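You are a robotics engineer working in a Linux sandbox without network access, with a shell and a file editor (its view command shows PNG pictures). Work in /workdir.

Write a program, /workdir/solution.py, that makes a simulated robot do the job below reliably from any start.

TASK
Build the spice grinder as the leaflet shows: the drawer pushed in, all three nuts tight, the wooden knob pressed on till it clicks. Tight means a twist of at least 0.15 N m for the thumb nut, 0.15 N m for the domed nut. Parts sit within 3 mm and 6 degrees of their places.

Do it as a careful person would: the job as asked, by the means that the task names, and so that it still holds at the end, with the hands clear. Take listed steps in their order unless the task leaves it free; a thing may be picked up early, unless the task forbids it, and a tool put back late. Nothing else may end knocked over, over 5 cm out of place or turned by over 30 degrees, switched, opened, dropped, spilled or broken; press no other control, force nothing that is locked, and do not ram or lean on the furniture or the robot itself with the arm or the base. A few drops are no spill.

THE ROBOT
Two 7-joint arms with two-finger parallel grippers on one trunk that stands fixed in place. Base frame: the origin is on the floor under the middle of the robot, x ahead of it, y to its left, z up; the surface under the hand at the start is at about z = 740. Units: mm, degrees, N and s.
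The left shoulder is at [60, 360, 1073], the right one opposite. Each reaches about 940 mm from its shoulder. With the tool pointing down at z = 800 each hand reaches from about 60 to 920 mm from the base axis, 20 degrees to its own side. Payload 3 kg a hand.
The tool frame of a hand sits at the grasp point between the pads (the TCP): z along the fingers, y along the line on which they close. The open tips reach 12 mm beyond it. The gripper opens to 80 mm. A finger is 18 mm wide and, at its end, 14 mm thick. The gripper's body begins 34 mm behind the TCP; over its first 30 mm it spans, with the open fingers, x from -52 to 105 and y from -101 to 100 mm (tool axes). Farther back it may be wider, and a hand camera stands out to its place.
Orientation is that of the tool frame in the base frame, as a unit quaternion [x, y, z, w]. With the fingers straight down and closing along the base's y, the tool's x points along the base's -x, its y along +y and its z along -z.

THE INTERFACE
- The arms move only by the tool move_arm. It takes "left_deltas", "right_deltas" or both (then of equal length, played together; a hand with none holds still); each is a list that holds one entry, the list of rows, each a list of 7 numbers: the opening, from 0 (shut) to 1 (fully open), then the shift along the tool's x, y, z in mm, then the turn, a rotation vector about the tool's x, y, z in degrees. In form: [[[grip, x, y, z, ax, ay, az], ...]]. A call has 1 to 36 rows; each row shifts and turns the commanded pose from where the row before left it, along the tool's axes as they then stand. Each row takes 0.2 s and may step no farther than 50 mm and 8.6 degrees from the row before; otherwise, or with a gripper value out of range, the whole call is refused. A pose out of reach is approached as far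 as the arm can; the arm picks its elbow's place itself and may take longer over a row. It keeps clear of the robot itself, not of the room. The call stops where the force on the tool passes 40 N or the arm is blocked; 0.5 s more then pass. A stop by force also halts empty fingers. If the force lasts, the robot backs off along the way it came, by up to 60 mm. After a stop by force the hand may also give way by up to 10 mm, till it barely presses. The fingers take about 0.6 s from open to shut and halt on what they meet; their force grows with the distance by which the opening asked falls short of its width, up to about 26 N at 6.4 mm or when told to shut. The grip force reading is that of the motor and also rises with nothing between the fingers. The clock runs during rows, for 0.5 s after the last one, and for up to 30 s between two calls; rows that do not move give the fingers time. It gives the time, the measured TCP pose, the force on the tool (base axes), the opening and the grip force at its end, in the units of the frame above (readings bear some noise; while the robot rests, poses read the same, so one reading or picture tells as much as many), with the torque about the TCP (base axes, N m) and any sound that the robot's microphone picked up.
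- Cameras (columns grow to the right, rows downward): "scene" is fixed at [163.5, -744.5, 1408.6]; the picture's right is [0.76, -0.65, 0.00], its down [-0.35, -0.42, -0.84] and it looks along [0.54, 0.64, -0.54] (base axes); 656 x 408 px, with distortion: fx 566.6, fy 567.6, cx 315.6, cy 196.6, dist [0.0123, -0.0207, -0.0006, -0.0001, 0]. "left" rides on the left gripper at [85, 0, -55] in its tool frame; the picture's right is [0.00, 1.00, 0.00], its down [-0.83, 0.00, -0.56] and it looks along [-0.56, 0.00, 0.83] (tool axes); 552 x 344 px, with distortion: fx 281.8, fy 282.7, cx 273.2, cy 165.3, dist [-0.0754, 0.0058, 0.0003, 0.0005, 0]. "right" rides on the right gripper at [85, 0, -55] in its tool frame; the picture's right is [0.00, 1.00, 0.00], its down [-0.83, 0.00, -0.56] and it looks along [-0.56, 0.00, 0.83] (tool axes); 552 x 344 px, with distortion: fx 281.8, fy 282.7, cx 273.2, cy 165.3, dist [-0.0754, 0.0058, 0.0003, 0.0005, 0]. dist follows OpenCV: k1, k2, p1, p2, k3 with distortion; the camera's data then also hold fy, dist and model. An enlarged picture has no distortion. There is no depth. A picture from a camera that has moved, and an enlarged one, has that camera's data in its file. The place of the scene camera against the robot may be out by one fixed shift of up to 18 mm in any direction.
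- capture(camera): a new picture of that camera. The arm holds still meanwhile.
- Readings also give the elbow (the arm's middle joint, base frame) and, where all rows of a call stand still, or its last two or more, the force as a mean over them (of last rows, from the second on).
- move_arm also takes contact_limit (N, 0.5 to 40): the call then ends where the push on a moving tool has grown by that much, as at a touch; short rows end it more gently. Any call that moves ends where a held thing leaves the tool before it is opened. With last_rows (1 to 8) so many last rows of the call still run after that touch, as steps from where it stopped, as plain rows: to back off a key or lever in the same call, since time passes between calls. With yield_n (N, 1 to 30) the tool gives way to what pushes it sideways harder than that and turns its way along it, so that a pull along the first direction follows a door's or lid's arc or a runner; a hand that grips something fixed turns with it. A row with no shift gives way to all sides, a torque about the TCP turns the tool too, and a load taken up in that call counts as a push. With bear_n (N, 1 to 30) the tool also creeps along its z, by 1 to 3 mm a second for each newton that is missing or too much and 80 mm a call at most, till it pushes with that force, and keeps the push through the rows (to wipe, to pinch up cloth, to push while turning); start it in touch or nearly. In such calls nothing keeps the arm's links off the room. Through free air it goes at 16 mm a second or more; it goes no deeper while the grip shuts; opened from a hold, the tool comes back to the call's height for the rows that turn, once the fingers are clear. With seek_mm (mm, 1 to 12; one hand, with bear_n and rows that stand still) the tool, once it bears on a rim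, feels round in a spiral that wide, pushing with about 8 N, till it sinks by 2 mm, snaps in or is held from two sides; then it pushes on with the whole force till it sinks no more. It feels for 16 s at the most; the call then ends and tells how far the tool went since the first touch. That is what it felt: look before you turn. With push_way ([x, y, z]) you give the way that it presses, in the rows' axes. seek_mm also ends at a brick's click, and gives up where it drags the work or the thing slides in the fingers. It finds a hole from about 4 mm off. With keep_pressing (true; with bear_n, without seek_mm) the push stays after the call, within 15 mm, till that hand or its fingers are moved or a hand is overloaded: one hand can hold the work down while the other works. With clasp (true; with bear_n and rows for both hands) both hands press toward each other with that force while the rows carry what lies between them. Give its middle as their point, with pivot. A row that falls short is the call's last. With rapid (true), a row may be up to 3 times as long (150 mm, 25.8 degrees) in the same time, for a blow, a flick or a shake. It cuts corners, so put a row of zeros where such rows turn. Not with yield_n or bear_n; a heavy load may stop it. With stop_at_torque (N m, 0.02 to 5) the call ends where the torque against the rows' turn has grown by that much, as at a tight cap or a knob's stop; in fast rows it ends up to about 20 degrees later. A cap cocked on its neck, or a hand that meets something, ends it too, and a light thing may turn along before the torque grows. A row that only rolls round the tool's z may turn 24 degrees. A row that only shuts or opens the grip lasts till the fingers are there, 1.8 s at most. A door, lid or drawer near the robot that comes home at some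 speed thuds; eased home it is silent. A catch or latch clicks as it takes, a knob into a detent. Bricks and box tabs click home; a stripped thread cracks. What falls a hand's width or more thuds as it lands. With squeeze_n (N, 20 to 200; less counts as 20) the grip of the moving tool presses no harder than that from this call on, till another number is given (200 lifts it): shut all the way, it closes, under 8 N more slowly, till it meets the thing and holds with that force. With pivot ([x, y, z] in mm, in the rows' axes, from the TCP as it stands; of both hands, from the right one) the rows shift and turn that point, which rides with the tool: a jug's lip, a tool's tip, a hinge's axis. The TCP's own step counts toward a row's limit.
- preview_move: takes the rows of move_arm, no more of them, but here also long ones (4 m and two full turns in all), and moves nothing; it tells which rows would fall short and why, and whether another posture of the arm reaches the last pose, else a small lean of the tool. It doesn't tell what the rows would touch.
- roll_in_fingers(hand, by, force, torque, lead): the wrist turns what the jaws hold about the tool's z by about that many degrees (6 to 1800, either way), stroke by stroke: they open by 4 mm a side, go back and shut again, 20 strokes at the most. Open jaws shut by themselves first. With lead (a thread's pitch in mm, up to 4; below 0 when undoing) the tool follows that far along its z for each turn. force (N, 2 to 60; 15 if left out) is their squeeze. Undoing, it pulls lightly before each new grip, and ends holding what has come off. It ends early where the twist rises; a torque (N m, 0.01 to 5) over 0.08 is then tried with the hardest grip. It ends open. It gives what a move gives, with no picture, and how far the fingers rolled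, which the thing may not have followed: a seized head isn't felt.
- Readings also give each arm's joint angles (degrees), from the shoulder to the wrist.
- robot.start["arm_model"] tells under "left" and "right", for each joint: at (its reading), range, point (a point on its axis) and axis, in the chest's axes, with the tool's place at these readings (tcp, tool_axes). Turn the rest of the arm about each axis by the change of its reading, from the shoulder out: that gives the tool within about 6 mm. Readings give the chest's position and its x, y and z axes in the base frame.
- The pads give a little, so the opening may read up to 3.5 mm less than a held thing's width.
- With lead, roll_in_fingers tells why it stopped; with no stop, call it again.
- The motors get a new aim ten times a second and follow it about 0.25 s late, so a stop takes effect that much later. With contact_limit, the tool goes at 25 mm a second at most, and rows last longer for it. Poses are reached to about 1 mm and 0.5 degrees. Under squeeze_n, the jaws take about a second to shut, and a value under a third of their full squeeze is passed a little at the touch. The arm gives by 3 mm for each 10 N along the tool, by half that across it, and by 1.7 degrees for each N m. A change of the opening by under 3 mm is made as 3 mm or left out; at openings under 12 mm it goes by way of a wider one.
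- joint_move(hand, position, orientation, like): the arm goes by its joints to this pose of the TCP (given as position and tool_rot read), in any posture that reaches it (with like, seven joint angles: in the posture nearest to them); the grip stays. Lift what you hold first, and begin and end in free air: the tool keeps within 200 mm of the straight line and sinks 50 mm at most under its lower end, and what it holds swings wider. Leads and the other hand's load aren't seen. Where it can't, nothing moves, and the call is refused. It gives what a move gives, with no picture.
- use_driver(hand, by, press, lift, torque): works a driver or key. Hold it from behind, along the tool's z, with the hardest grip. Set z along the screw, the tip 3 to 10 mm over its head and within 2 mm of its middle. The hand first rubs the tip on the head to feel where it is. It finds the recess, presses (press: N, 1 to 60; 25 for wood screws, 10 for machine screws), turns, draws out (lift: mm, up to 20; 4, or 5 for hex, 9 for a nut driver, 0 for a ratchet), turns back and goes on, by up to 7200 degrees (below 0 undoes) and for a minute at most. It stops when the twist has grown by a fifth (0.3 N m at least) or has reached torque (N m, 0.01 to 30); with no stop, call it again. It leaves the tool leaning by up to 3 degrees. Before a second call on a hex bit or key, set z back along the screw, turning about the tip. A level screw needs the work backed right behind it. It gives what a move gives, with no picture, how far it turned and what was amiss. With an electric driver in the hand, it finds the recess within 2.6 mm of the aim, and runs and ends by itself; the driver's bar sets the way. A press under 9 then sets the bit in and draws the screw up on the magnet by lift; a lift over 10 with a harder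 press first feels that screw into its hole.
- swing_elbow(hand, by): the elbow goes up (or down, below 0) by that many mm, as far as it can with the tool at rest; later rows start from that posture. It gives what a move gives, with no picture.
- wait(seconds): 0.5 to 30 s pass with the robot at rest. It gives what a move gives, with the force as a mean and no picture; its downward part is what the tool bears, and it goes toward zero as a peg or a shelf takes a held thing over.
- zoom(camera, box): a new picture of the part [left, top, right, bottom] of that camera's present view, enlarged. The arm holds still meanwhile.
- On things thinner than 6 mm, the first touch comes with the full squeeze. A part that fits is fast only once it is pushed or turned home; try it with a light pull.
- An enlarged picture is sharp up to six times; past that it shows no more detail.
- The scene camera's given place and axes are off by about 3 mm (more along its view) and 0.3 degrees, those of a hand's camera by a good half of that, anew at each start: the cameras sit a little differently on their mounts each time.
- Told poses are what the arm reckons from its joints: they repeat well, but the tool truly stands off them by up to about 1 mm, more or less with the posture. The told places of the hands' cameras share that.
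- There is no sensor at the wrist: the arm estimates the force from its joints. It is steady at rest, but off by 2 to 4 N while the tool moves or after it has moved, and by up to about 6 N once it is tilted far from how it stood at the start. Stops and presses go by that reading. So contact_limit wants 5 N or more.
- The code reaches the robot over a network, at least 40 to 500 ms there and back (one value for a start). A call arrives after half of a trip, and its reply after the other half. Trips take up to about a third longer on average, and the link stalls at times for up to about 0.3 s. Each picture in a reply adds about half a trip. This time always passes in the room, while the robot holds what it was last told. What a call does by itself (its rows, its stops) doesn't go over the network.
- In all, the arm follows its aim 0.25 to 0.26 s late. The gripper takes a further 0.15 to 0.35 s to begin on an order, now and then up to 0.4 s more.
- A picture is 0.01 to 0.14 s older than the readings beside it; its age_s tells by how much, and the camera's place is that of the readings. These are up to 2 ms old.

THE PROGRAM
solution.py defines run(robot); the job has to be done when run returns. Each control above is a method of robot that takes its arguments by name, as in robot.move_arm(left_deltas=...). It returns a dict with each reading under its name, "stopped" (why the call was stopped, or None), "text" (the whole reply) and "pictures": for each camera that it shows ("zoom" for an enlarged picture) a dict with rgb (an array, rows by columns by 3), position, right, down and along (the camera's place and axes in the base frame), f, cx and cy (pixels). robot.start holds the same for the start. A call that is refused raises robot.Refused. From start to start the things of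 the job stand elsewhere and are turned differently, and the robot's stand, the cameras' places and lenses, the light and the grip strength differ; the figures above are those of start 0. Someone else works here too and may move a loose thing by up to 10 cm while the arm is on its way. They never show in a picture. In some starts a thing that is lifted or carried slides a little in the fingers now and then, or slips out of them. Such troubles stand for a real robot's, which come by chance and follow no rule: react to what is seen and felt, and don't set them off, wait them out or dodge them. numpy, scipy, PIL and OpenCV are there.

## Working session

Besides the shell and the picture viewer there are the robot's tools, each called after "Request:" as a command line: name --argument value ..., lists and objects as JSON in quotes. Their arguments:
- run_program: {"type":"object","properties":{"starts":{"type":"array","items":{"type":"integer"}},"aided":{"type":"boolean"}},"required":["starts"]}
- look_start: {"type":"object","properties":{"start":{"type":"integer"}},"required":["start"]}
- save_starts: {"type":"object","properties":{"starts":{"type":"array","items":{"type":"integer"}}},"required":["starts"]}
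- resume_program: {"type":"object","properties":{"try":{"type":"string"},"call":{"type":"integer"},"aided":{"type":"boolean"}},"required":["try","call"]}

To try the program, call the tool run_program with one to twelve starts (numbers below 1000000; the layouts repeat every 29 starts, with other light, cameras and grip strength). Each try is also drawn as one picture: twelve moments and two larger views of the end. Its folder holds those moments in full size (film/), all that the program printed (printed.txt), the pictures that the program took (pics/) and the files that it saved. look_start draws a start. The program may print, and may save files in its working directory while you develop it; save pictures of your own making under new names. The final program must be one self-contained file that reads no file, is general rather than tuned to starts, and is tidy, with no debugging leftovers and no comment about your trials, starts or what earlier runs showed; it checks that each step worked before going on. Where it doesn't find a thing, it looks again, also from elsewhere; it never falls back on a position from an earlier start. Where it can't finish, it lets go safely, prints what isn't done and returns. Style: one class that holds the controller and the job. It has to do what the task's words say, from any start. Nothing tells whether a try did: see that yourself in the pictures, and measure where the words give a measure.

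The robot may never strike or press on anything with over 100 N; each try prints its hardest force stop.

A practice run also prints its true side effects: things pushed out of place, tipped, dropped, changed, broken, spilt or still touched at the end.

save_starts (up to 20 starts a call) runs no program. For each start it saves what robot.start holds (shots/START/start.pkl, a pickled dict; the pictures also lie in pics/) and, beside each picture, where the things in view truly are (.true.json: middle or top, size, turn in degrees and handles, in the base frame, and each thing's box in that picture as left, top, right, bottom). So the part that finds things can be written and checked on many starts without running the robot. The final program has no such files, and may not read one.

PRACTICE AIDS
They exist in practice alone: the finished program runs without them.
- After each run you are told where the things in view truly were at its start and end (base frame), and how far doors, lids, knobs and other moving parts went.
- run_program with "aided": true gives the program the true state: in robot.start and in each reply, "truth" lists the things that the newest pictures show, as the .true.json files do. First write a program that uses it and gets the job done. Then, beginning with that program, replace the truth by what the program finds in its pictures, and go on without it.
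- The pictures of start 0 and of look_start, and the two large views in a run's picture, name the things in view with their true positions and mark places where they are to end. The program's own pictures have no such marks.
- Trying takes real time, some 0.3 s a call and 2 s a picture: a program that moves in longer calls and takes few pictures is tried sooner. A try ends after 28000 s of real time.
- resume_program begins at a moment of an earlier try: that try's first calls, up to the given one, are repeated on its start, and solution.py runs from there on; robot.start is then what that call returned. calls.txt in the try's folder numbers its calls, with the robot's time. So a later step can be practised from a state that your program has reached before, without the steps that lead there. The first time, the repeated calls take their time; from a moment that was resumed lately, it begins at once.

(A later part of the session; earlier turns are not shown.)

```bash
cd /workdir && cat src/10_geometry.py src/20_parts.py
```

```text
"""Build the spice grinder of the leaflet with two arms and their hand cameras.

Every part is a few blocks and turned shapes. The same models serve to find a
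part by its colours, to measure its pose by its edges, and to keep the hands
clear of it. Poses are 4 x 4 matrices; lengths are in mm, angles in degrees.
"""

import contextlib
import functools
import itertools
import re

import cv2
import numpy as np
from numpy.linalg import inv, norm
from scipy import ndimage
from scipy.spatial import cKDTree
from scipy.spatial.transform import Rotation

TABLE_Z = 740.0
UP = np.array([0.0, 0.0, 1.0])
HANDS = ("left", "right")
ROUNDING = 0.28  # how far inside its corner a box's rounded edge shows


# ---------------------------------------------------------------- poses

def shift(x=0.0, y=0.0, z=0.0):
    pose = np.eye(4)
    pose[:3, 3] = x, y, z
    return pose


def turn(x=0.0, y=0.0, z=0.0):
    """The pose turned by a rotation vector."""
    pose = np.eye(4)
    pose[:3, :3] = Rotation.from_rotvec([x, y, z], degrees=True).as_matrix()
    return pose


def carry(pose, points):
    return np.asarray(points, float) @ pose[:3, :3].T + pose[:3, 3]


def rotation_of(pose):
    return Rotation.from_matrix(pose[:3, :3]).as_rotvec(degrees=True)


def yaw_of(pose):
    return np.degrees(np.arctan2(pose[1, 0] - pose[0, 1], pose[0, 0] + pose[1, 1]))


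def tilt_of(pose):
    return np.degrees(np.arccos(np.clip(pose[2, 2], -1, 1)))


def wrap(angle):
    return (angle + 180.0) % 360.0 - 180.0


def on_table(x, y, yaw=0.0):
    return shift(x, y, TABLE_Z) @ turn(z=yaw)


def levelled(pose):
    return shift(*pose[:3, 3]) @ turn(z=yaw_of(pose))


def raised(pose, height):
    return shift(z=height) @ pose


DOWN = turn(y=180)


# ---------------------------------------------------------------- solids

def block(colour, x, y, z, holes=(), frame=np.eye(4)):
    """A box; each extent is a (low, high) pair or a half width."""
    low, high = np.array([(-e, e) if np.isscalar(e) else e for e in (x, y, z)], float).T
    if colour:
        low, high = low + (ROUNDING, ROUNDING, 0), high - ROUNDING
    return dict(colour=colour, frame=frame, low=low, high=high, profile=None, holes=holes)


def turned(colour, profile, holes=(), frame=np.eye(4)):
    """A body of revolution about z, from (radius, height) pairs."""
    profile = np.array(profile, float)
    radius = profile[:, 0].max()
    solid = block(None, radius, radius, (profile[0, 1], profile[-1, 1]), holes, frame)
    return dict(solid, colour=colour, profile=profile)


def wire(lines):
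    """Straight edges with no body between them."""
    lines = np.array(lines, float)
    return dict(block(None, 0, 0, 0), lines=lines)


def bore(radius, low, high, x=0.0):
    return turned(None, [(radius, low), (radius, high)], frame=shift(x))


def inside(solid, points, depth):
    """Which points, given in the solid's own frame, lie deeper than depth in it."""
    within = np.all((points > solid["low"] + depth) & (points < solid["high"] - depth), axis=-1)
    if solid["profile"] is not None:
        radius, height = solid["profile"].T
        limit = np.interp(points[..., 2], height, radius) - depth
        within &= np.hypot(points[..., 0], points[..., 1]) < limit
    for hole in solid["holes"]:
        within &= ~inside(hole, carry(inv(hole["frame"]), points), -depth)
    return within


def placed(solids, pose):
    return [dict(solid, frame=pose @ solid["frame"]) for solid in solids]


def hidden(points, eye, solids):
    """Which points cannot be seen from the eye."""
    blocked = np.zeros(len(points), bool)
    for solid in solids:
        back = inv(solid["frame"])
        start = carry(back, points)
        ray = carry(back, eye) - start + 1e-9
        first, second = (solid["low"] - start) / ray, (solid["high"] - start) / ray
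        enter = np.maximum(np.minimum(first, second).max(axis=1), 0)
        leave = np.minimum(np.maximum(first, second).min(axis=1), 1)
        hit = np.flatnonzero((leave > enter) & ~blocked)
        along = enter[hit, None] + (leave - enter)[hit, None] * np.linspace(0.01, 0.99, 36)
        samples = start[hit, None] + along[..., None] * ray[hit, None]
        blocked[hit] = inside(solid, samples, 0.15).any(axis=1)
    return blocked


def line_points(start, end, spacing):
    count = max(1, round(norm(end - start) / spacing))
    points = start + np.outer((np.arange(count) + 0.5) / count, end - start)
    return points, np.tile((end - start) / norm(end - start), (count, 1))


def circle_points(radius, height, spacing):
    angle = np.linspace(0, 2 * np.pi, max(8, round(2 * np.pi * radius / spacing)), endpoint=False)
    cos, sin = np.cos(angle), np.sin(angle)
    return np.c_[radius * cos, radius * sin, height + 0 * cos], np.c_[-sin, cos, 0 * cos]


def solid_edges(solid, eye, spacing):
    """Lines that may show from the eye, as (points, tangents, is a sharp corner)."""
    lines = []
    if "lines" in solid:
        lines = [(*line_points(a, b, spacing), True) for a, b in solid["lines"]]
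    elif solid["profile"] is None:
        corners = np.array(list(itertools.product(*zip(solid["low"], solid["high"]))))
        for a, b in itertools.combinations(corners, 2):
            if np.count_nonzero(a != b) == 1:
                lines.append((*line_points(a, b, spacing), True))
    else:
        profile = solid["profile"]
        steps = np.diff(profile, axis=0)
        slopes = np.degrees(np.r_[0, np.arctan2(steps[:, 1], steps[:, 0]), np.pi])
        for (radius, height), bend in zip(profile, np.abs(np.diff(slopes))):
            lines.append((*circle_points(radius, height, spacing), bend > 40))
        ex, ey, ez = carry(inv(solid["frame"]), eye)
        for (r, z), (dr, dz) in zip(profile, steps):
            cosine = (r + dr / dz * (ez - z)) / np.hypot(ex, ey) if dz else 2.0
            for side in (-1, 1) if abs(cosine) < 1 else ():
                angle = np.arctan2(ey, ex) + side * np.arccos(cosine)
                out = np.array([np.cos(angle), np.sin(angle), 0.0])
                ends = r * out + z * UP, (r + dr) * out + (z + dz) * UP
                lines.append((*line_points(*ends, spacing), True))
    frame = solid["frame"]
    lines = [(carry(frame, p), t @ frame[:3, :3].T, sharp) for p, t, sharp in lines]
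    for hole in placed(solid["holes"], frame):
        lines += solid_edges(hole, eye, spacing)
    return lines


def surface_points(solid, spacing):
    """Points all over a solid, in the frame that it is placed in."""
    if solid["profile"] is None:
        axes = [np.linspace(a, b, int((b - a) / spacing) + 2)
                for a, b in zip(solid["low"], solid["high"])]
        points = np.stack(np.meshgrid(*axes), axis=-1).reshape(-1, 3)
        points = points[np.any((points == solid["low"]) | (points == solid["high"]), axis=1)]
    else:
        outline = np.vstack([[0, solid["low"][2]], solid["profile"], [0, solid["high"][2]]])
        rings = [np.linspace(a, b, int(norm(b - a) / spacing) + 1, endpoint=False)
                 for a, b in zip(outline, outline[1:])]
        points = np.vstack([circle_points(r, z, spacing)[0] for r, z in np.vstack(rings)])
    points = np.vstack([points] + [surface_points(hole, spacing) for hole in solid["holes"]])
    nudges = np.array(list(itertools.product((-0.4, 0.4), repeat=3)))
    return carry(solid["frame"], points[inside(solid, points + nudges[:, None], 0.0).any(axis=0)])


def distance_to(solid, points):
    """Distance of points, in the solid's own frame, to the box or cylinder round it."""
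    x, y, z = np.maximum(solid["low"] - points, points - solid["high"]).T
    if solid["profile"] is not None:
        x, y = np.hypot(*points.T[:2]) - solid["high"][0], z
        z = np.full_like(y, -np.inf)
    outside = np.sqrt(sum(np.maximum(gap, 0) ** 2 for gap in (x, y, z)))
    return outside + np.minimum(np.maximum(x, np.maximum(y, z)), 0)


def corners_of(solids):
    return np.vstack([carry(s["frame"], list(itertools.product(*zip(s["low"], s["high"]))))
                      for s in solids])

# ---------------------------------------------------------------- the parts

POST = [(3, 82), (3, 131), (2.85, 131), (2.85, 146), (2.0, 147)]
THUMB_NUT = [turned("brass", [(7.5, 0), (7.5, 4.8), (11.8, 4.8), (11.8, 14)], [bore(3.2, 0, 14)])]

SOLIDS = {
    "case": [
        block("black", 74, 66, (2, 14)),
        block("dark wood", 62, 58, (14, 72),
              [block(None, 42.3, (-58, 46), (14, 56.5)), bore(21.3, 70, 72)]),
        block("dark wood", 72, 62, (72, 82), [bore(21.3, 72, 82)]),
        turned("steel", POST, frame=shift(60)),
        turned("steel", POST, frame=shift(-60)),
    ],
    "drawer": [
        block("pale wood", 41.5, (-36, 62), (0, 39), [block(None, 36.5, (-36, 57), (4, 39))]),
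        block("dark wood", 45, (-44, -36), (0, 45)),
        turned("brass", [(4, 44), (4, 53), (8.7, 53), (8.7, 60), (6, 63.5)],
               frame=shift(z=22) @ turn(x=90)),
    ],
    "ring": [
        turned("black", [(20.3, 0), (20.3, 11), (25.9, 11), (25.9, 21.4), (25.3, 22)],
               [turned(None, [(13, 0), (13, 11), (17.7, 22)])]),
    ],
    "shaft": [
        turned("steel", [(12.5, 0), (12.5, 11.5), (5.88, 31.5), (5.88, 80), (4.8, 80), (4.8, 88),
                         (2.85, 89), (2.85, 102), (2.0, 103)]),
    ],
    "hopper": [
        turned("copper", [(31, 0), (31, 11), (48, 42)],
               [turned(None, [(27, 0), (27, 11), (44.5, 42)])]),
    ],
    "bridge": [
        block("black", 70, 14, (0, 8), [bore(9.5, 0, 8), bore(3.5, 0, 8, 60), bore(3.5, 0, 8, -60)]),
    ],
    "first thumb nut": THUMB_NUT,
    "second thumb nut": THUMB_NUT,
    "bushing": [turned("grey", [(9, 0), (9, 6), (13, 6), (13, 15)], [bore(6.2, 0, 15)])],
    "collar": [turned("grey", [(19.9, 0), (19.9, 9)], [bore(6.2, 0, 9)])],
    "crank": [
        block("red", 11, 11, (0, 10), [block(None, 4.25, 4.25, (0, 10))]),
        block("red", (11, 99), 7.5, (0, 8)),
        turned("steel", [(4.2, 8), (4.2, 24), (3.2, 25)], frame=shift(90)),
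    ],
    "domed nut": [turned("black", [(8, 0), (8, 4.5), (13, 4.5), (13, 14), (10.3, 17.3), (4, 18.8)])],
    "knob": [turned("pale wood", [(11, 0), (11, 15.8), (15, 22.5), (15, 30.8), (9.1, 37)])],
    "rest": [
        block("pale wood", (31, 42), 52, (0, 10)),
        block("pale wood", (-42, -31), 52, (0, 10)),
        block("pale wood", 31, 7, (0, 4)),
    ],
    "leaflet": [block("paper", 210, (0, 2), (0, 305), frame=shift(y=-96) @ turn(x=-30))],
}


def finger_solids(gap):
    fingers = []
    for frame in (shift(y=gap / 2), turn(z=180) @ shift(y=gap / 2)):
        fingers += [block(None, 9, (0, 14), (-9, 12), frame=frame),
                    block(None, 10, (0, 20), (-18, -9), frame=frame),
                    block(None, 11, (0, 27), (-34, -18), frame=frame)]
    return fingers


PALM = [
    block(None, 19, 101, (-55, -34)),
    block(None, 30, 101, (-103, -55)),
    block(None, (-52, -26), 20, (-83, -47)),
    block(None, (70, 110), 15, (-88, -49)),
    block(None, (30, 72), 10, (-105, -62)),
    block(None, 22, (0, 95), (-150, -103)),
    turned(None, [(50, -270), (50, -103)]),
]

# The outline of an open finger's pad, as the hand's camera sees it.
PAD_OUTLINE = np.array([
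    [(8.2, 54.0, 10.5), (8.2, 39.9, 10.0)], [(8.2, 49.8, 9.7), (8.2, 49.9, -4.3)],
    [(8.2, 55.0, 9.8), (8.2, 55.1, -4.4)], [(7.2, 48.9, -4.9), (-8.8, 48.9, -4.8)],
    [(-9.8, 48.8, -4.8), (-9.8, 41.2, -4.6)], [(-9.8, 40.7, -3.7), (-9.8, 40.7, 1.6)]])
OPEN_PADS = [wire(np.vstack([PAD_OUTLINE, PAD_OUTLINE * (1, -1, 1)]))]
```

```bash
cd /workdir && cat src/25_holds.py src/30_edges.py src/40_search.py
```

```text
# In the case's frame: where each part belongs, and the height at which its underside
# first meets what it goes on.
SEATS = {
    "drawer": (shift(0, -22.3, 14.5), None),
    "ring": (shift(z=70.5), 82),
    "shaft": (shift(z=70), 93),
    "hopper": (shift(z=82), 93),
    "bridge": (shift(z=124), 147),
    "first thumb nut": (shift(60, 0, 132), 147),
    "second thumb nut": (shift(-60, 0, 132), 147),
    "bushing": (shift(z=126), 173),
    "collar": (shift(z=141), 173),
    "crank": (shift(z=150), 173),
    "domed nut": (shift(z=160), 173),
    "knob": (shift(90, 0, 158), 175),
}
# The parts that go on another part than the case, and the point on it to aim for.
GUIDES = {
    "bushing": ("shaft", (0, 0, 90)), "collar": ("shaft", (0, 0, 90)),
    "crank": ("shaft", (0, 0, 90)), "domed nut": ("shaft", (0, 0, 100)),
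    "knob": ("crank", (90, 0, 25)),
}

# Round parts: the height of the grasp point on the axis, the width there, and the
# height of the middle of the band that is gripped.
ROUND_HOLDS = {
    "ring": (25.5, 51.5, 16.5), "shaft": (75, 11, 55), "first thumb nut": (15, 23, 9.4),
    "second thumb nut": (15, 23, 9.4), "bushing": (20, 25.5, 10.5), "collar": (14, 39, 4.5),
    "domed nut": (15, 24.5, 9.2), "knob": (29, 29, 26.5),
}
# The tilts at which round parts come to rest on the table, the usual one first.
TILTS = {
    "ring": (0, 63, 90, 180), "shaft": (0, 84), "hopper": (0, 68, 180),
    "first thumb nut": (0, 48, 90, 180), "second thumb nut": (0, 48, 90, 180),
    "bushing": (0, 56, 90, 180), "collar": (0, 90, 180), "domed nut": (0, 42, 90, 168),
    "knob": (80, 0, 133, 180),
}


def is_tipped(pose):
    return tilt_of(pose) > 30


def is_round(name):
    return name in TILTS


def basic_holds(name, tipped):
    """Grasps in a part's frame, as (tool pose, width, whether it serves for fitting)."""
    around, both_ways = range(0, 360, 15), (0, 180)
    if name in ROUND_HOLDS:
        height, width, band = ROUND_HOLDS[name]
        return [(shift(z=band if tipped else height) @ turn(z=a) @ DOWN, width, True) for a in around]
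    if name == "hopper":
        return [(turn(z=a) @ shift(0, 43.5, 36.5) @ turn(x=-29.5) @ turn(z=b) @ DOWN, 3.6, True)
                for a in around for b in both_ways]
    if name == "case":
        return [(shift(0, y, 83.3) @ turn(z=a) @ DOWN, 42.8, True)
                for y in (-40.7, 40.7) for a in both_ways]
    if name == "drawer":
        sides = [(shift(x, y, 36) @ turn(z=a) @ DOWN, 5, (y, a) == (-22, 90))
                 for x in (-39, 39) for y in (-22, 40) for a in (90, -90)]
        ends = [(shift(0, y, z) @ turn(z=a) @ DOWN, width, False)
                for y, z, width in ((-40, 46, 8), (59.5, 36, 5)) for a in both_ways]
        return sides + ends
    if name == "bridge":
        return [(shift(x, 0, 14.3) @ turn(z=a) @ DOWN, 27.5, abs(x) == 29)
                for x in (-29, 29, 0, -52, 52) for a in both_ways]
    arm = [(shift(x, 0, 13.7) @ turn(z=a) @ DOWN, 15 if x else 22, x == 0)
           for x in (0, 24, 46, 68) for a in both_ways]
    return arm + [(shift(90, 0, 25) @ turn(z=a) @ DOWN, 8.4, False) for a in around[::2]]


def holds(name, pose, for_fitting):
    """The ways to take a part as it lies. Leaning ones reach farther, and stand it up."""
    lie = turn(z=-yaw_of(pose)) @ shift(*-pose[:2, 3]) @ pose if tilt_of(pose) > 3 else on_table(0, 0)
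    return holds_as_it_lies(name, tuple(lie.round(4).flat), for_fitting)


@functools.cache
def holds_as_it_lies(name, lie, for_fitting):
    pose, tips = np.reshape(lie, (4, 4)), finger_solids(0)
    tipped = is_tipped(pose)
    pitches = (0,) if for_fitting else range(-50, 51, 10)
    rolls = (0,) if for_fitting or is_round(name) else (0, -6, 6, -12, 12)
    banded = tipped and name in ROUND_HOLDS
    if banded:
        pitches = () if for_fitting else range(-180, 180, 10)
    found = []
    for (basic, width, fits), pitch, roll in itertools.product(basic_holds(name, tipped), pitches, rolls):
        grasp = basic @ turn(y=pitch) @ shift(z=-4 * banded)
        opening, (_, slant, descent, _) = min(80, width + (9 if name == "case" else 17)), (pose @ grasp)[2]
        if for_fitting and (tipped or not fits) or tipped and descent > -0.6 or banded and abs(slant) > 0.13:
            continue
        upright, leaning = lowest(tips, [pose @ basic, pose @ grasp])
        grasp = inv(pose) @ raised(pose @ grasp, max(0, (1.8 if tipped else upright) - leaning))
        taken = raised(grasp, abs(roll) * (-0.4 if name == "case" else 0.25)) @ turn(x=roll)
        if min(clearances(PALM, [taken], cloud(name)) - 3,
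               clearances(finger_solids(opening), [taken], cloud(name))) > 0:
            lean = tilt_of(pose @ grasp @ DOWN) if banded else abs(pitch)
            found.append(dict(grasp=grasp, taken=taken, width=width, opening=opening,
                              cost=lean / 5 + abs(roll) + 4 * (not fits)))
    return found


def resting(name, tilt):
    """The pose of a part that lies at the origin, tipped over by tilt."""
    return shift(z=-carry(turn(y=tilt), cloud(name))[:, 2].min() if tilt else 0) @ turn(y=tilt)


def lies(name):
    """The ways in which a thing may lie at the origin, the usual first, each with its turns."""
    if name == "leaflet":
        return [(np.eye(4), range(-114, -65, 3))]
    if is_round(name):
        return [(resting(name, tilt), range(0, 360 if tilt % 180 else 1, 20)) for tilt in TILTS[name]]
    heights = (10, 0) if name == "bridge" else (0,)
    return [(shift(z=z), range(0, 180 if name in ("bridge", "rest") else 360, 8)) for z in heights]


def centred(name, pose, place):
    """A part's pose shifted so that its middle is over a place."""
    points = carry(pose, cloud(name))[:, :2]
    return shift(*place[:2] - (points.min(axis=0) + points.max(axis=0)) / 2) @ pose


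@functools.cache
def cloud(name):
    """Points all over a part, to keep clear of."""
    spacing = {"leaflet": 10, "case": 6, "drawer": 5}.get(name, 3.5)
    return np.vstack([surface_points(solid, spacing) for solid in SOLIDS[name]])


# ---------------------------------------------------------------- measuring by edges

def project(view, points):
    """Pixels of points in a view, and whether each lies in the picture."""
    x, y, depth = np.moveaxis(carry(inv(view["camera"]), points), -1, 0)
    x, y = x / np.maximum(depth, 1.0), y / np.maximum(depth, 1.0)
    k1, k2, p1, p2, k3 = view["dist"]
    square = np.minimum(x * x + y * y, 2.0)
    gain = 1 + square * (k1 + square * (k2 + square * k3))
    u = view["cx"] + view["fx"] * (x * gain + 2 * p1 * x * y + p2 * (square + 2 * x * x))
    v = view["cy"] + view["fy"] * (y * gain + 2 * p2 * x * y + p1 * (square + 2 * y * y))
    height, width = view["rgb"].shape[:2]
    shown = (depth > 1) & (u > 2) & (u < width - 3) & (v > 2) & (v < height - 3)
    return np.stack([u, v], axis=-1), shown


def sample(image, pixels):
    return cv2.remap(image, pixels.astype(np.float32), None, cv2.INTER_LINEAR,
                     borderMode=cv2.BORDER_REPLICATE)


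def visible_edges(solids, view, others):
    """Points, tangents and weights of the edges of placed solids that a view shows."""
    eye = view["camera"][:3, 3]
    size = max(np.max(solid["high"] - solid["low"]) for solid in solids)
    lines = [line for solid in solids for line in solid_edges(solid, eye, 0.6 + size / 50)]
    points, tangents = (np.vstack([line[k] for line in lines]) for k in (0, 1))
    sharp = np.concatenate([np.full(len(line[0]), line[2]) for line in lines])
    beyond = points + 0.8 * (points - eye) / norm(points - eye, axis=1)[:, None]
    crease = np.any([inside(s, carry(inv(s["frame"]), beyond), 0.02) for s in solids], axis=0)
    keep = project(view, points)[1] & (sharp | ~crease)
    keep[keep] = ~hidden(points[keep], eye, solids + others + view["hands"])
    return points[keep], tangents[keep], np.where(crease, 0.4, 1.0)[keep]


def edge_evidence(view, points, tangents, reach):
    """Contrast across each model edge, at offsets of up to reach mm to both sides.

    Returns the offsets, the contrast there, and each edge's sideways direction.
    """
    pixels = project(view, points)[0]
    along = project(view, points + 0.1 * tangents)[0] - pixels
    along /= norm(along, axis=1)[:, None] + 1e-9
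    across = along[:, ::-1] * (1, -1)
    moves = np.stack([project(view, points + 0.1 * axis)[0] - pixels for axis in np.eye(3)], 1)
    sideways = np.einsum("nij,nj->ni", moves, across) / 0.1
    scale = norm(sideways, axis=1)
    blur = max(0.7, np.median(scale) * reach / 14)
    image = cv2.GaussianBlur(view["rgb"].astype(np.float32), (0, 0), blur)
    offsets = np.linspace(-reach, reach, 41)
    line = pixels[:, None] + across[:, None] * (scale[:, None] * offsets)[..., None]
    sides = [sum(sample(image, line + (side * across + k * along)[:, None] * blur)
                 for k in (-2, 0, 2)) / 3 for side in (-1, 1)]
    contrast = norm(sides[1] - sides[0], axis=-1) / (norm(sides[0] + sides[1], axis=-1) + 120)
    return offsets, contrast, sideways / scale[:, None]


def contrast_peaks(offsets, contrast):
    """Place and strength (0 to 1) of every local peak; strength 0 elsewhere."""
    before, peak, after = contrast[:, :-2], contrast[:, 1:-1], contrast[:, 2:]
    is_peak = (peak > before) & (peak >= after)
    nudge = 0.5 * (before - after) / np.minimum(before - 2 * peak + after, -1e-9)
    place = offsets[1:-1] + np.clip(nudge, -1, 1) * (offsets[1] - offsets[0])
    return place, is_peak * peak ** 2 / (peak ** 2 + 0.022 ** 2)


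def solve_edges(place, strength, weight, jacobian, spread, drift, width, search):
    """The small move that lays the most model edges on peaks, within a prior spread."""
    step = np.zeros(6)
    if search:
        grid = np.arange(-24, 25) * width / 4
        score = (strength[:, None] * np.exp(-0.5 * ((grid[:, None] - place[:, None]) / width) ** 2))
        score = score.max(axis=2) * weight[:, None]
        draws = np.random.default_rng(0).normal(size=(600, 6)) * spread
        for shrink in (1.0, 0.4, 0.15):
            trials = np.vstack([step, step + draws * shrink])
            cells = np.clip(np.rint(jacobian @ trials.T * 4 / width) + 24, 0, 48).astype(int)
            total = np.take_along_axis(score, cells, axis=1).sum(axis=0) / weight.sum()
            step = trials[np.argmax(total - 0.004 * (((trials + drift) / spread) ** 2).sum(axis=1))]
    for _ in range(8):
        error = place - (jacobian @ step)[:, None]
        belief = strength * np.exp(-0.5 * (error / width) ** 2)
        belief *= (weight / (belief.sum(axis=1) + 0.25))[:, None] * 30 / weight.sum() / width ** 2
        normal = jacobian.T @ (belief.sum(axis=1)[:, None] * jacobian) + np.diag(spread ** -2.0)
        pull = jacobian.T @ (belief * error).sum(axis=1) - (step + drift) / spread ** 2
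        step = step + np.linalg.solve(normal, pull)
    error = place - (jacobian @ step)[:, None]
    return step, (strength * np.exp(-0.5 * (error / width) ** 2)).max(axis=1)


def fit_pose(solids, pose, views, others, spread, reach, axes=np.eye(4)):
    """Refine a pose by the edges in the views; returns it with the share of edges found.

    spread holds the likely shifts and turns along the given axes, and reach is how
    far an edge may be from where the pose puts it.
    """
    spread, axes, drift = np.array(spread, float), axes[:3, :3], np.zeros(6)
    middle = np.mean([carry(s["frame"], (s["low"] + s["high"]) / 2) for s in solids], axis=0)
    distance = min(norm(view["camera"][:3, 3] - pose[:3, 3]) / view["fx"] for view in views)
    finest = max(1.2, 3.6 * distance)
    for stage, span in enumerate(np.geomspace(max(reach, finest), finest, 3)):
        centre, found = carry(pose, middle), []
        for view in views:
            points, tangents, weight = visible_edges(placed(solids, pose), view, others)
            if len(points):
                offsets, contrast, sideways = edge_evidence(view, points, tangents, span)
                levers = np.radians(np.cross(points - centre, sideways))
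                found.append((*contrast_peaks(offsets, contrast), weight,
                              np.hstack([sideways @ axes, levers @ axes])))
        if sum(len(entry[0]) for entry in found) < 25:
            return pose, 0.0
        place, strength, weight, jacobian = (np.concatenate(column) for column in zip(*found))
        step, support = solve_edges(place, strength, weight, jacobian, spread, drift,
                                    span / 6, search=stage == 0)
        drift += step
        pose = shift(*(centre + axes @ step[:3])) @ turn(*(axes @ step[3:])) @ shift(*-centre) @ pose
    return pose, float(np.average(support, weights=weight ** 3))


# ---------------------------------------------------------------- finding by colour

# Mean and spread of log brightness, log red/green and log blue/green, against the table's.
COLOURS = {
    "table": ((-0.15, 0.0, 0.0), (0.7, 0.055, 0.06)),
    "black": ((-1.7, 0.11, 0.14), (0.4, 0.09, 0.1)),
    "grey": ((-0.1, 0.15, 0.1), (0.45, 0.07, 0.07)),
    "brass": ((-0.6, 0.37, -0.8), (0.6, 0.13, 0.25)),
    "copper": ((-0.9, 0.8, -0.48), (0.7, 0.2, 0.2)),
    "dark wood": ((-1.0, 0.45, -0.08), (0.5, 0.08, 0.09)),
    "pale wood": ((-0.5, 0.33, -0.21), (0.6, 0.07, 0.08)),
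    "red": ((-1.1, 1.1, 0.05), (0.6, 0.25, 0.14)),
}
CELL = 2.5
GRID = np.stack(np.meshgrid(np.arange(280, 1200, CELL), np.arange(-680, 680, CELL),
                            indexing="ij"), axis=-1)


def table_colour(views):
    pixels = np.vstack([view["rgb"][::4, ::4].reshape(-1, 3) for view in views]).astype(float)
    green = (pixels[:, 1] > pixels[:, 0]) & (pixels[:, 1] > pixels[:, 2] * 1.04)
    return np.median(pixels[green] if green.any() else pixels, axis=0)


def colour_maps(view):
    """How likely each pixel is to show each material."""
    if "maps" not in view:
        smooth = cv2.GaussianBlur(view["rgb"].astype(np.float32), (0, 0), 0.8)
        red, green, blue = np.moveaxis(np.log((smooth + 8) / (view["table"] + 8)), -1, 0)
        features = np.stack([green, red - green, blue - green], axis=-1)
        odds = {name: np.exp(-0.5 * (((features - mean) / spread) ** 2).sum(axis=-1))
                for name, (mean, spread) in COLOURS.items()}
        total = sum(odds.values()) + 0.01
        maps = {name: value / total for name, value in odds.items()}
        maps["paper"] = 1 - maps["table"]
        # Polished steel mirrors the table, and shows only by standing out from it.
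        ground = cv2.medianBlur(view["rgb"][..., 1].copy(), 2 * round(view["fx"] / 18) + 1)
        contrast = np.abs(np.log((smooth[..., 1] + 8) / (ground + 8.0)))
        maps["steel"] = np.clip(contrast / 0.16, 0, 1) * (maps["table"] + maps["grey"])
        view["maps"] = {name: value.astype(np.float32) for name, value in maps.items()}
    return view["maps"]


def unexplained(view, solids):
    """The pixels of a view that neither the solids nor the hands cover."""
    mask = np.ones(view["rgb"].shape[:2], np.float32)
    for solid in solids + view["hands"]:
        points = surface_points(solid, 4 + np.max(solid["high"] - solid["low"]) / 12)
        points = points[carry(inv(view["camera"]), points)[:, 2] > 20]
        if len(points) > 2:
            pixels = np.clip(project(view, points)[0], -5000, 5000).astype(np.int32)
            hull = cv2.convexHull(pixels)
            cv2.fillConvexPoly(mask, hull, 0)
            cv2.polylines(mask, [hull], True, 0, 4)
    return mask


def layer_maker(views, known):
    """Gives layer(colour, *heights): from -1 to 1, whether the views show that colour there."""
    masks = [unexplained(view, known) for view in views]
    coarse = cv2.resize(GRID, None, fx=0.25, fy=0.25)

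    @functools.cache
    def layer(colour, *heights):
        total, weight = 0.0, 0.3
        for view, mask in zip(views, masks):
            share, seen = 0.0, 1.0
            for height in heights:
                plane = np.dstack([coarse, np.full(coarse.shape[:2], TABLE_Z + height)])
                pixels = cv2.resize(project(view, plane)[0].astype(np.float32), GRID.shape[1::-1])
                share = np.maximum(share, sample(colour_maps(view)[colour], pixels))
                seen = seen * cv2.remap(mask, pixels, None, cv2.INTER_LINEAR)
            total, weight = total + seen * (2 * share - 1), weight + seen
        return total / weight

    return layer


def wall_distance(views):
    """The x at which the table ends ahead of the robot."""
    table = cv2.blur(layer_maker(views, [])("table", 0), (5, 5)) > 0.3
    ends = np.where(table, GRID[..., 0], 0).max(axis=0)
    return np.percentile(ends[(GRID[0, :, 1] > 50) & (GRID[0, :, 1] < 450)], 60)


def colour_probes(solids):
    """Points, in groups of one colour and height, that show of solids from above."""
    groups = {}
    for solid in solids:
        if solid["colour"] == "steel":
            along = np.linspace(solid["low"][2], solid["high"][2], 21 if len(solids) == 1 else 0)
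            points = carry(solid["frame"], np.outer(along, UP))
        else:
            points = surface_points(solid, CELL) - 0.8 * UP
            points = points[inside(solid, carry(inv(solid["frame"]), points), 0.3)] + 0.8 * UP
            points = points[~hidden(points, 1e4 * UP, solids) & (points[:, 2] < 100)]
        step = max(4, round(np.ptp(points[:, 2]) / 8)) if len(points) else 1
        for point in points:
            groups.setdefault((solid["colour"], round(point[2] / step) * step), []).append(point)
    return groups


def template_score(layer, groups, outline, yaw):
    """For every grid cell, how well the probes fit there with bare table round them."""
    half = int(norm(outline[:, :2], axis=1).max() / CELL) + 7

    def cells(points):
        return np.rint(carry(turn(z=yaw), points)[:, :2] / CELL).astype(np.int32) + half

    score, count = 0.0, sum(map(len, groups.values()))
    for (colour, height), points in groups.items():
        kernel = np.zeros((2 * half + 1,) * 2, np.float32)
        np.add.at(kernel, tuple(cells(points).T), 1 / count)
        score = score + cv2.filter2D(layer(colour, height), -1, kernel)
    outside = np.ones((2 * half + 1,) * 2, np.uint8)
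    cv2.fillConvexPoly(outside, cv2.convexHull(cells(outline)[:, ::-1].copy()), 0)
    away = cv2.distanceTransform(outside, cv2.DIST_L2, 3)
    border = ((away > 0.5) & (away < 4)).astype(np.float32)
    top = max(height for _, height in groups)
    return (score + cv2.filter2D(layer("table", 0, top), -1, border / border.sum())) / 2


def candidates(layer, solids, lie, yaws, allowed, count):
    """The likeliest poses of a part that lies in a given way, each with its score."""
    groups = colour_probes(placed(solids, lie))
    outline = np.vstack([surface_points(solid, 5) for solid in placed(solids, lie)])
    outline = outline[outline[:, 2] < 100]
    scores = np.array([template_score(layer, groups, outline, yaw) for yaw in yaws])
    scores[:, ~allowed] = -1
    found = []
    for _ in range(count):
        k, i, j = np.unravel_index(np.argmax(scores), scores.shape)
        found.append((scores[k, i, j], on_table(*GRID[i, j], yaws[k]) @ lie))
        similar = np.abs(wrap(np.array(yaws) - yaws[k])) < 35
        scores[similar, max(i - 6, 0):i + 7, max(j - 6, 0):j + 7] = -1
    return found


def colour_votes(views, colour, points, solids):
    """How likely each sighting of the points is to be of that colour."""
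    votes = [np.zeros(0)]
    for view in views:
        pixels, seen = project(view, points)
        seen[seen] = ~hidden(points[seen], view["camera"][:3, 3], solids + view["hands"])
        if seen.any():
            votes.append(sample(colour_maps(view)[colour], pixels[seen][None])[0])
    return np.concatenate(votes)


def colour_share(solids, pose, views, others):
    """The share of a part's visible surface that has the colour it should have."""
    solids, votes = placed(solids, pose), []
    spacing = 1 + max(np.max(s["high"] - s["low"]) for s in solids) / 20
    for solid in solids:
        if solid["colour"] != "steel" or len(solids) == 1:
            points = surface_points(solid, spacing)
            votes.append(colour_votes(views, solid["colour"], points, solids + others))
    votes = np.concatenate(votes)
    return votes.sum() / (len(votes) + 5)


def main_colour(solids):
    return max(solids, key=lambda solid: np.prod(solid["high"] - solid["low"]))["colour"]
```

```bash
cd /workdir && cat src/50_arm.py; sed -n 1,230p src/60_robot.py
```

```text
# ---------------------------------------------------------------- reach and paths

# The arm avoids swinging its elbow, which is the third joint's work.
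EASE = np.array([1, 1, 0.25, 1, 1, 1, 1])


def arm_model(start, hand):
    """The joints of an arm, in the base frame."""
    told, chest = start["arm_model"][hand], shift(*start["chest position"])
    chest[:3, :3] = np.transpose(start["chest axes"])
    tool = shift(*told["tcp"])
    tool[:3, :3] = np.transpose(told["tool_axes"])
    return dict(at=np.array(told["at"], float), range=np.array(told["range"], float),
                point=carry(chest, told["point"]), axis=np.array(told["axis"]) @ chest[:3, :3].T,
                tool=chest @ tool)


def arm_posture(arm, joints):
    """Tool rotations and positions, and the joints' points and axes, for rows of angles."""
    rotation, offset = np.tile(np.eye(3), (len(joints), 1, 1)), np.zeros((len(joints), 3))
    points, axes = [], []
    for point, axis, change in zip(arm["point"], arm["axis"], (joints - arm["at"]).T):
        points.append(rotation @ point + offset)
        axes.append(rotation @ axis)
        rotation = rotation @ Rotation.from_rotvec(np.outer(change, axis), degrees=True).as_matrix()
        offset = points[-1] - rotation @ point
    position = rotation @ arm["tool"][:3, 3] + offset
    return rotation @ arm["tool"][:3, :3], position, np.array(points), np.array(axes)


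def forearm_clearance(arm, joints, points):
    """For rows of joint angles, how far the forearm keeps from the points and the table."""
    _, _, places, axes = arm_posture(arm, joints)
    elbow, wrist = places[3], places[4]
    balls = np.array([wrist + share * (elbow - wrist) + side * 65 * axes[5]
                      for share in (0, 0.15, 0.3, 0.5, 0.7) for side in (-1, 0, 1)])
    gaps = cKDTree(points[points[:, 2] > TABLE_Z + 30]).query(balls, distance_upper_bound=100)[0]
    return np.minimum(gaps, balls[..., 2] - TABLE_Z).min(axis=0) - 62


def solve_arm(arm, poses):
    """Joint angles for tool poses with the elbow up, and the room left to the joints' ends."""
    poses = np.array(poses)
    joints, busy = np.tile(arm["at"], (len(poses), 1)), np.arange(len(poses))
    low, high = arm["range"].T.copy()
    low[3], low[4], high[4] = 36.0, -135.0, 135.0
    for count in range(30):
        rotation, position, points, axes = arm_posture(arm, joints[busy])
        jacobian = np.dstack([np.cross(axes, position - points) / 300, axes]).transpose(1, 2, 0)
        twist = Rotation.from_matrix(poses[busy, :3, :3] @ rotation.transpose(0, 2, 1)).as_rotvec()
        if count < 2:
            joints[:, 6] += np.degrees(np.sum(twist * jacobian[:, 3:, 6], axis=1))
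            continue
        error = np.hstack([(poses[busy, :3, 3] - position) / 300, twist])
        off = norm(error, axis=1) > 0.004
        busy, error, jacobian = busy[off], error[off], jacobian[off] * EASE
        if not len(busy):
            break
        normal = jacobian.transpose(0, 2, 1) @ jacobian + 0.003 * np.eye(7)
        step = np.degrees(np.linalg.solve(normal, jacobian.transpose(0, 2, 1) @ error[..., None]))
        joints[busy] += EASE * step[..., 0] / np.maximum(1, np.abs(step).max(axis=1) / 20)
        joints[:, :6] = np.clip(joints[:, :6], low[:6], high[:6])
    middle = (low[6] + high[6]) / 2
    joints[:, 6] = middle + wrap(joints[:, 6] - middle)
    room = np.minimum(joints - low, high - joints).min(axis=1)
    room[busy] = -1.0
    return joints, room


def heading_of(pose):
    return yaw_of(pose @ DOWN)


def heading_and_lean(pose):
    heading = heading_of(pose)
    return heading, rotation_of(inv(turn(z=heading) @ DOWN) @ pose)


def between(start, end, step=45.0, long_way=False, via=()):
    """Poses from after start to end: straight on, turning about the vertical and leaning."""
    (heading, lean), (last_heading, last_lean) = heading_and_lean(start), heading_and_lean(end)
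    swing = wrap(last_heading - heading)
    swing -= 360 * np.sign(swing) * long_way
    corners = np.array([start[:3, 3], *via, end[:3, 3]])
    gone = np.r_[0, np.cumsum(norm(np.diff(corners, axis=0), axis=1) + 1e-6)]
    count = int(max(gone[-1] / step, (abs(swing) + norm(last_lean - lean)) / 8)) + 1
    shares = np.arange(1, count + 1) / count
    poses = np.tile(np.eye(4), (count, 1, 1))
    poses[:, :3, 3] = np.transpose([np.interp(shares * gone[-1], gone, axis) for axis in corners.T])
    poses[:, :3, :3] = (Rotation.from_rotvec(np.outer(heading + shares * swing, UP), degrees=True)
                        * Rotation.from_matrix(DOWN[:3, :3])
                        * Rotation.from_rotvec(lean + np.outer(shares, last_lean - lean), degrees=True)
                        ).as_matrix()
    return list(poses)


def at_height(pose, height):
    return raised(pose, height - pose[2, 3])


def map_cells(points):
    cells = np.rint((points[..., :2] - GRID[0, 0]) / CELL).astype(int)
    return tuple(np.moveaxis(np.clip(cells, 0, np.array(GRID.shape[:2]) - 1), -1, 0))


def height_map(points, margin):
    """For each grid cell, the height that clears the table and all points by a margin."""
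    heights = np.full(GRID.shape[:2], TABLE_Z + 5, np.float32)
    np.maximum.at(heights, map_cells(points), points[:, 2])
    size = 2 * round((margin + 5) / CELL) + 1
    return cv2.dilate(heights, cv2.getStructuringElement(cv2.MORPH_ELLIPSE, (size, size))) + margin


def clear_heights(heights, shape, poses):
    """For each tool pose, the height at which the points of a shape pass over a map."""
    poses = np.array(poses)
    points = shape @ poses[:, :3, :3].transpose(0, 2, 1) + poses[:, None, :3, 3] * (1, 1, 0)
    return (heights[map_cells(points)] - points[..., 2]).max(axis=1)


def table_path(start, end, step, angle):
    """Poses on the table from after start to end."""
    way, swing = end[:2, 3] - start[:2, 3], wrap(yaw_of(end) - yaw_of(start))
    count = int(max(norm(way) / step, abs(swing) / angle)) + 1
    return [shift(*f * way) @ levelled(start) @ turn(z=f * swing) for f in np.arange(1, count + 1) / count]


def swept(solids, distance):
    """The room that a hand's solids take up as it comes in along the tool."""
    return [dict(solid, low=solid["low"] - distance * UP) for solid in solids]


def within(points, corners, margin):
    """The points that lie in the box round some corners."""
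    for axis, low, high in zip((2, 1, 0), corners.min(axis=0)[::-1], corners.max(axis=0)[::-1]):
        points = points[(points[:, axis] > low - margin) & (points[:, axis] < high + margin)]
    return points


def clearances(solids, poses, points, enough=16.0):
    """For each tool pose, the least distance between points and solids that ride with it."""
    corners, frames = corners_of(solids), [inv(solid["frame"]) for solid in solids]
    boxes = [carry(pose, corners) for pose in poses]
    points, least = within(points, np.vstack(boxes), enough), np.full(len(poses), enough)
    for k, (pose, box) in enumerate(zip(poses, boxes)):
        near = within(carry(inv(pose), within(points, box, enough)), corners, enough)
        for solid, frame in zip(solids, frames) if len(near) else ():
            least[k] = min(least[k], distance_to(solid, carry(frame, near)).min())
    return least


def lowest(solids, poses):
    """For each pose, the height over the table of the lowest corner of solids."""
    rows = np.array(poses)[:, 2]
    return (rows[:, :3] @ corners_of(solids).T).min(axis=1) + rows[:, 3] - TABLE_Z

# ---------------------------------------------------------------- the robot and the job

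CAMERA_MOUNT = shift(85, 0, -55) @ turn(y=-34.21) @ turn(z=90)
STANDBY = {"left": shift(450, 520, 1160) @ DOWN, "right": shift(450, -520, 1160) @ DOWN}
# Rounds of looks over the table: x, lean, y of the left hand, y of the right hand.
SURVEYS = (
    ((480, 20, 380, -60), (690, 0, 380, -60), (690, 0, 120, -330), (480, 20, 120, -330)),
    ((420, 15, 20, -450), (740, 10, 220, -250), (740, 10, 480, -150), (420, 15, 480, 20)),
)
SEARCH_ORDER = ("leaflet", "case", "drawer", "hopper", "bridge", "rest", "crank", "ring", "knob",
                "collar", "bushing", "first thumb nut", "second thumb nut", "domed nut", "shaft")
# In the case's frame: room to work round it, to slide it, and to bring the drawer.
CASE_ROOM = block(None, 110, 102, (-5, 300))
SLIDING_ROOM = block(None, 88, 80, (-5, 300))
DRAWER_ROOM = (block(None, (-58, 80), (-222, 0), (11, 300)),
               block(None, (-115, 160), (-290, 0), (70, 300)))
# The fingers that stop the crank straddle its far end; that hand lies below the other one.
CRANK_FORK = shift(90, 0, -3) @ turn(z=180) @ DOWN @ turn(y=-75)
HIGH = TABLE_Z + 235


class GrinderBuilder:
    """Drives both arms and builds the grinder. A step that fails raises RuntimeError."""

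    def __init__(self, robot):
        self.robot = robot
        self.reading = dict(robot.start)
        self.arms = {hand: arm_model(robot.start, hand) for hand in HANDS}
        self.opening = dict.fromkeys(HANDS, 80.0)
        self.lens = {}
        self.camera_fix = {}
        self.table_colour = {}
        self.loose = {}
        self.fitted = {}
        self.load = None
        self.clicked = False

    # ------------------------------------------------------------ moving

    def call(self, control, **arguments):
        reply = getattr(self.robot, control)(**arguments)
        self.reading.update(reply)
        self.clicked |= bool(re.search("heard:.*(snap|click)", reply["text"]))
        return reply

    def tool(self, hand):
        pose = shift(*self.reading[hand + "_position"])
        pose[:3, :3] = Rotation.from_quat(self.reading[hand + "_tool_rot"]).as_matrix()
        return pose

    def gap(self, hand):
        return self.reading[hand + "_finger_gap"]

    def rows(self, hand, poses):
        steps = [inv(a) @ b for a, b in zip([self.tool(hand)] + poses, poses)]
        return [[self.opening[hand] / 80, *map(float, step[:3, 3]), *map(float, rotation_of(step))]
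                for step in steps]

    def follow(self, hand, poses, **options):
        """Move through poses; tells whether that went without a stop."""
        for first in range(0, len(poses), 36):
            rows = self.rows(hand, poses[first:first + 36])
            stopped = self.call("move_arm", **{hand + "_deltas": [rows]}, **options)["stopped"]
            if self.carried(hand) and not self.opening[hand]:
                self.check_grip()
            if stopped:
                return False
        return True

    def move(self, hand, pose, step=40.0, **options):
        return self.follow(hand, between(self.tool(hand), pose, step), **options)

    def stay(self, hand, rows=1, **options):
        return self.follow(hand, [self.tool(hand)] * rows, **options)

    def set_opening(self, hand, opening):
        self.opening[hand] = float(opening)
        self.stay(hand)

    def settle(self, hand, pose):
        """Repeat a short move until the measured pose is the one asked for."""
        for _ in range(4):
            error = inv(self.tool(hand)) @ pose
            if max(norm(error[:2, 3]), abs(error[2, 3]) / 2, norm(rotation_of(error))) < 0.55:
                break
            self.move(hand, pose)

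    def withdraw(self, hand, distance):
        self.move(hand, self.tool(hand) @ shift(z=-distance), step=15)

    # ------------------------------------------------------------ where things are

    def pose_of(self, name):
        if self.load and self.load["name"] == name:
            return self.tool(self.load["hand"]) @ inv(self.load["grasp"])
        return self.pose_of("case") @ self.fitted[name] if name in self.fitted else self.loose[name]

    def names(self, *without):
        return [name for name in [*self.loose, *self.fitted] if name not in without]

    def body(self, name):
        """A thing's solids in its own frame; the case's include what has been fitted to it."""
        parts = self.fitted.items() if name == "case" else ()
        return SOLIDS[name] + [s for part, pose in parts for s in placed(SOLIDS[part], pose)]

    def solids(self, *without):
        return [s for name in self.names(*without) for s in placed(SOLIDS[name], self.pose_of(name))]

    def points(self, *without):
        return np.vstack([carry(self.pose_of(name), cloud(name)) for name in self.names(*without)])

    def obstacles(self):
        return self.points(self.load and self.load["name"]) if self.loose else np.zeros((0, 3))

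    def carried(self, hand):
        """The solids of what a hand holds, in its tool frame."""
        if self.load and self.load["hand"] == hand:
            return placed(SOLIDS[self.load["name"]], inv(self.load["grasp"]))
        return []

    # ------------------------------------------------------------ paths

    def courses(self, hand, goal, floor, margin):
        """Ways over the table to above the goal, the best first. A load is kept low."""
        start, load = self.tool(hand), self.carried(hand)
        solids = PALM + finger_solids(self.gap(hand) if load else 80)
        shape = np.vstack([surface_points(s, 14) for s in solids] + [surface_points(s, 6) for s in load])
        heights = height_map(self.obstacles(), margin)
        first, last = at_height(start, 0), at_height(goal, 0)
        vias = [[(560, np.clip((start[1, 3] + goal[1, 3]) / 2, -350, 350), 0)], []]
        if load:
            vias += [[carry(turn(z=angle), (radius, 0, 0)) + place[:3, 3]] for angle in range(0, 360, 45)
                     for radius, place in ((150, last), (170, (first + last) / 2))]
        else:
            floor = max(floor, min(start[2, 3], goal[2, 3]))
        options = []
        for via, long_way in itertools.product(vias, (False, True)):
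            poses = [first] + between(first, last, 20 if load else 30, long_way, via)
            needed = np.maximum(clear_heights(heights, shape, poses), floor)
            needed = ndimage.maximum_filter1d(needed, 3)
            needed = ndimage.grey_closing(needed, 5 if load else 2 * len(poses) + 1, mode="constant")
            risk = len(poses) + (needed - needed.min()).sum() / 30 + 99 * long_way
            if load:
                places = carry(inv(self.loose["case"]), [pose[:3, 3] for pose in poses])
                risk += 6 * np.count_nonzero(np.abs(places[:, :2]).max(axis=1) < 75)
            options.append((risk, [at_height(pose, z) for pose, z in zip(poses, needed)]))
        return [course for _, course in sorted(options, key=lambda option: option[0])]

    def route(self, hand, goal, floor):
        """A path up, across and down to the goal that is in reach and clear of things."""
        start, load, points = self.tool(hand), self.carried(hand), self.obstacles()
        closing = PALM + finger_solids(self.gap(hand) if load else self.opening[hand])
        for margin in (14, 4):
            for extra, course in itertools.product((0, 40, 90), self.courses(hand, goal, floor, margin)):
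                stops = [raised(pose, extra) for pose in course]
                stops[0] = at_height(start, max(start[2, 3], stops[0][2, 3]))
                stops[-1] = at_height(goal, max(goal[2, 3], stops[-1][2, 3]))
                legs = [between(a, b, 25 if load else 45) for a, b in zip([start] + stops, stops + [goal])
                        if not np.allclose(a, b, atol=0.01)]
                path = [pose for leg in legs for pose in leg] or [goal]
                joints, room = solve_arm(self.arms[hand], path)
                away = [norm(pose[:2, 3] - start[:2, 3]) > 1 for pose in path[:-1]] + [True]
                if (room[away].min() > 1 and np.abs(np.diff(joints, axis=0)).max(initial=0) < 60
                        and forearm_clearance(self.arms[hand], joints[away], points).min() > 0
                        and clearances(closing, between(stops[-1], goal, 15), points).min() > 1):
                    return path
        raise RuntimeError(f"there is no free path for the {hand} hand")

    def travel(self, hand, goal, floor=HIGH):
        if not self.follow(hand, self.route(hand, goal, floor)):
            raise RuntimeError(f"the {hand} hand was stopped on its way")
        if norm(self.tool(hand)[:3, 3] - goal[:3, 3]) > 12:
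            raise RuntimeError(f"the {hand} hand fell short")

    def contorted(self, hand):
        """Whether an arm has drifted far from the posture that the plans reckon with."""
        joints = solve_arm(self.arms[hand], [self.tool(hand)])[0]
        elbow = arm_posture(self.arms[hand], joints)[2][3, 0]
        return (norm(elbow - self.reading[hand + "_elbow"]) > 110
                or np.abs(joints[0] - self.reading[hand + "_joint angles"]).max() > 80)

    def stand_by(self, *hands):
        """Take hands out of the way, and give their arms their easy posture back."""
        for hand in hands:
            pose = STANDBY[hand]
            if norm(self.tool(hand)[:3, 3] - pose[:3, 3]) > 20:
                self.travel(hand, pose)
            if self.contorted(hand):
                self.straighten(hand)

    def straighten(self, hand):
        pose = STANDBY[hand]
        self.call("joint_move", hand=hand, position=pose[:3, 3].tolist(),
                  orientation=Rotation.from_matrix(pose[:3, :3]).as_quat().tolist(),
                  like=solve_arm(self.arms[hand], [pose])[0][0].tolist())

    def make_way(self, hand, *idle):
        """Get ready to work with one hand."""
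        self.stand_by(*[other for other in idle if other != hand])
        if self.contorted(hand):
            self.stand_by(hand)

    def strain(self, hand, poses, opening, points, twist=0):
        """How awkward each tool pose is to get into along the tool; infinite where it can't be."""
        fingers, costs = finger_solids(opening), np.full(len(poses), np.inf)
        changes = [np.eye(4), shift(z=-45)] + [turn(z=twist * k / 2) for k in (-2, -1, 1, 2) if twist]
        joints, room = solve_arm(self.arms[hand], [pose @ change for change in changes for pose in poses])
        room = room.reshape(-1, len(poses)).min(axis=0)
        good = np.flatnonzero((room > 4) & (lowest(fingers, poses) > 0.8))
        if len(good):
            poses = np.array(poses)[good]
            bulk = np.min([clearances(swept(PALM, 45), poses, points), lowest(PALM, poses),
                           forearm_clearance(self.arms[hand], joints[good], points)], axis=0)
            tips = clearances(swept(fingers, 45), poses, points)
            cost = (np.maximum(0, 15 - bulk) ** 2 / 12 + np.maximum(0, 8 - tips) ** 2 / 6
                    + np.maximum(0, 25 - room[good]) / 3 + [abs(heading_of(p)) / 90 for p in poses])
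            costs[good] = np.where((bulk > 3.5) & (tips > 1.0), cost, np.inf)
        return costs

    def takers(self, name, ways):
        """The (cost, hand, hold) in which a part can be taken, roughly from the easiest on."""
        pose, points = self.pose_of(name), self.points(name)
        for level in sorted({way["cost"] // 4 for way in ways}):
            options = []
            for hand, side in zip(HANDS, (pose[1, 3], -pose[1, 3])):
                for opening in {way["opening"] for way in ways} if side > -190 else ():
                    alike = [w for w in ways if (w["opening"], w["cost"] // 4) == (opening, level)]
                    costs = self.strain(hand, [pose @ w["taken"] for w in alike], opening, points) if alike else ()
                    options += [(cost + way["cost"] - min(side, 100) / 40, hand, way)
```

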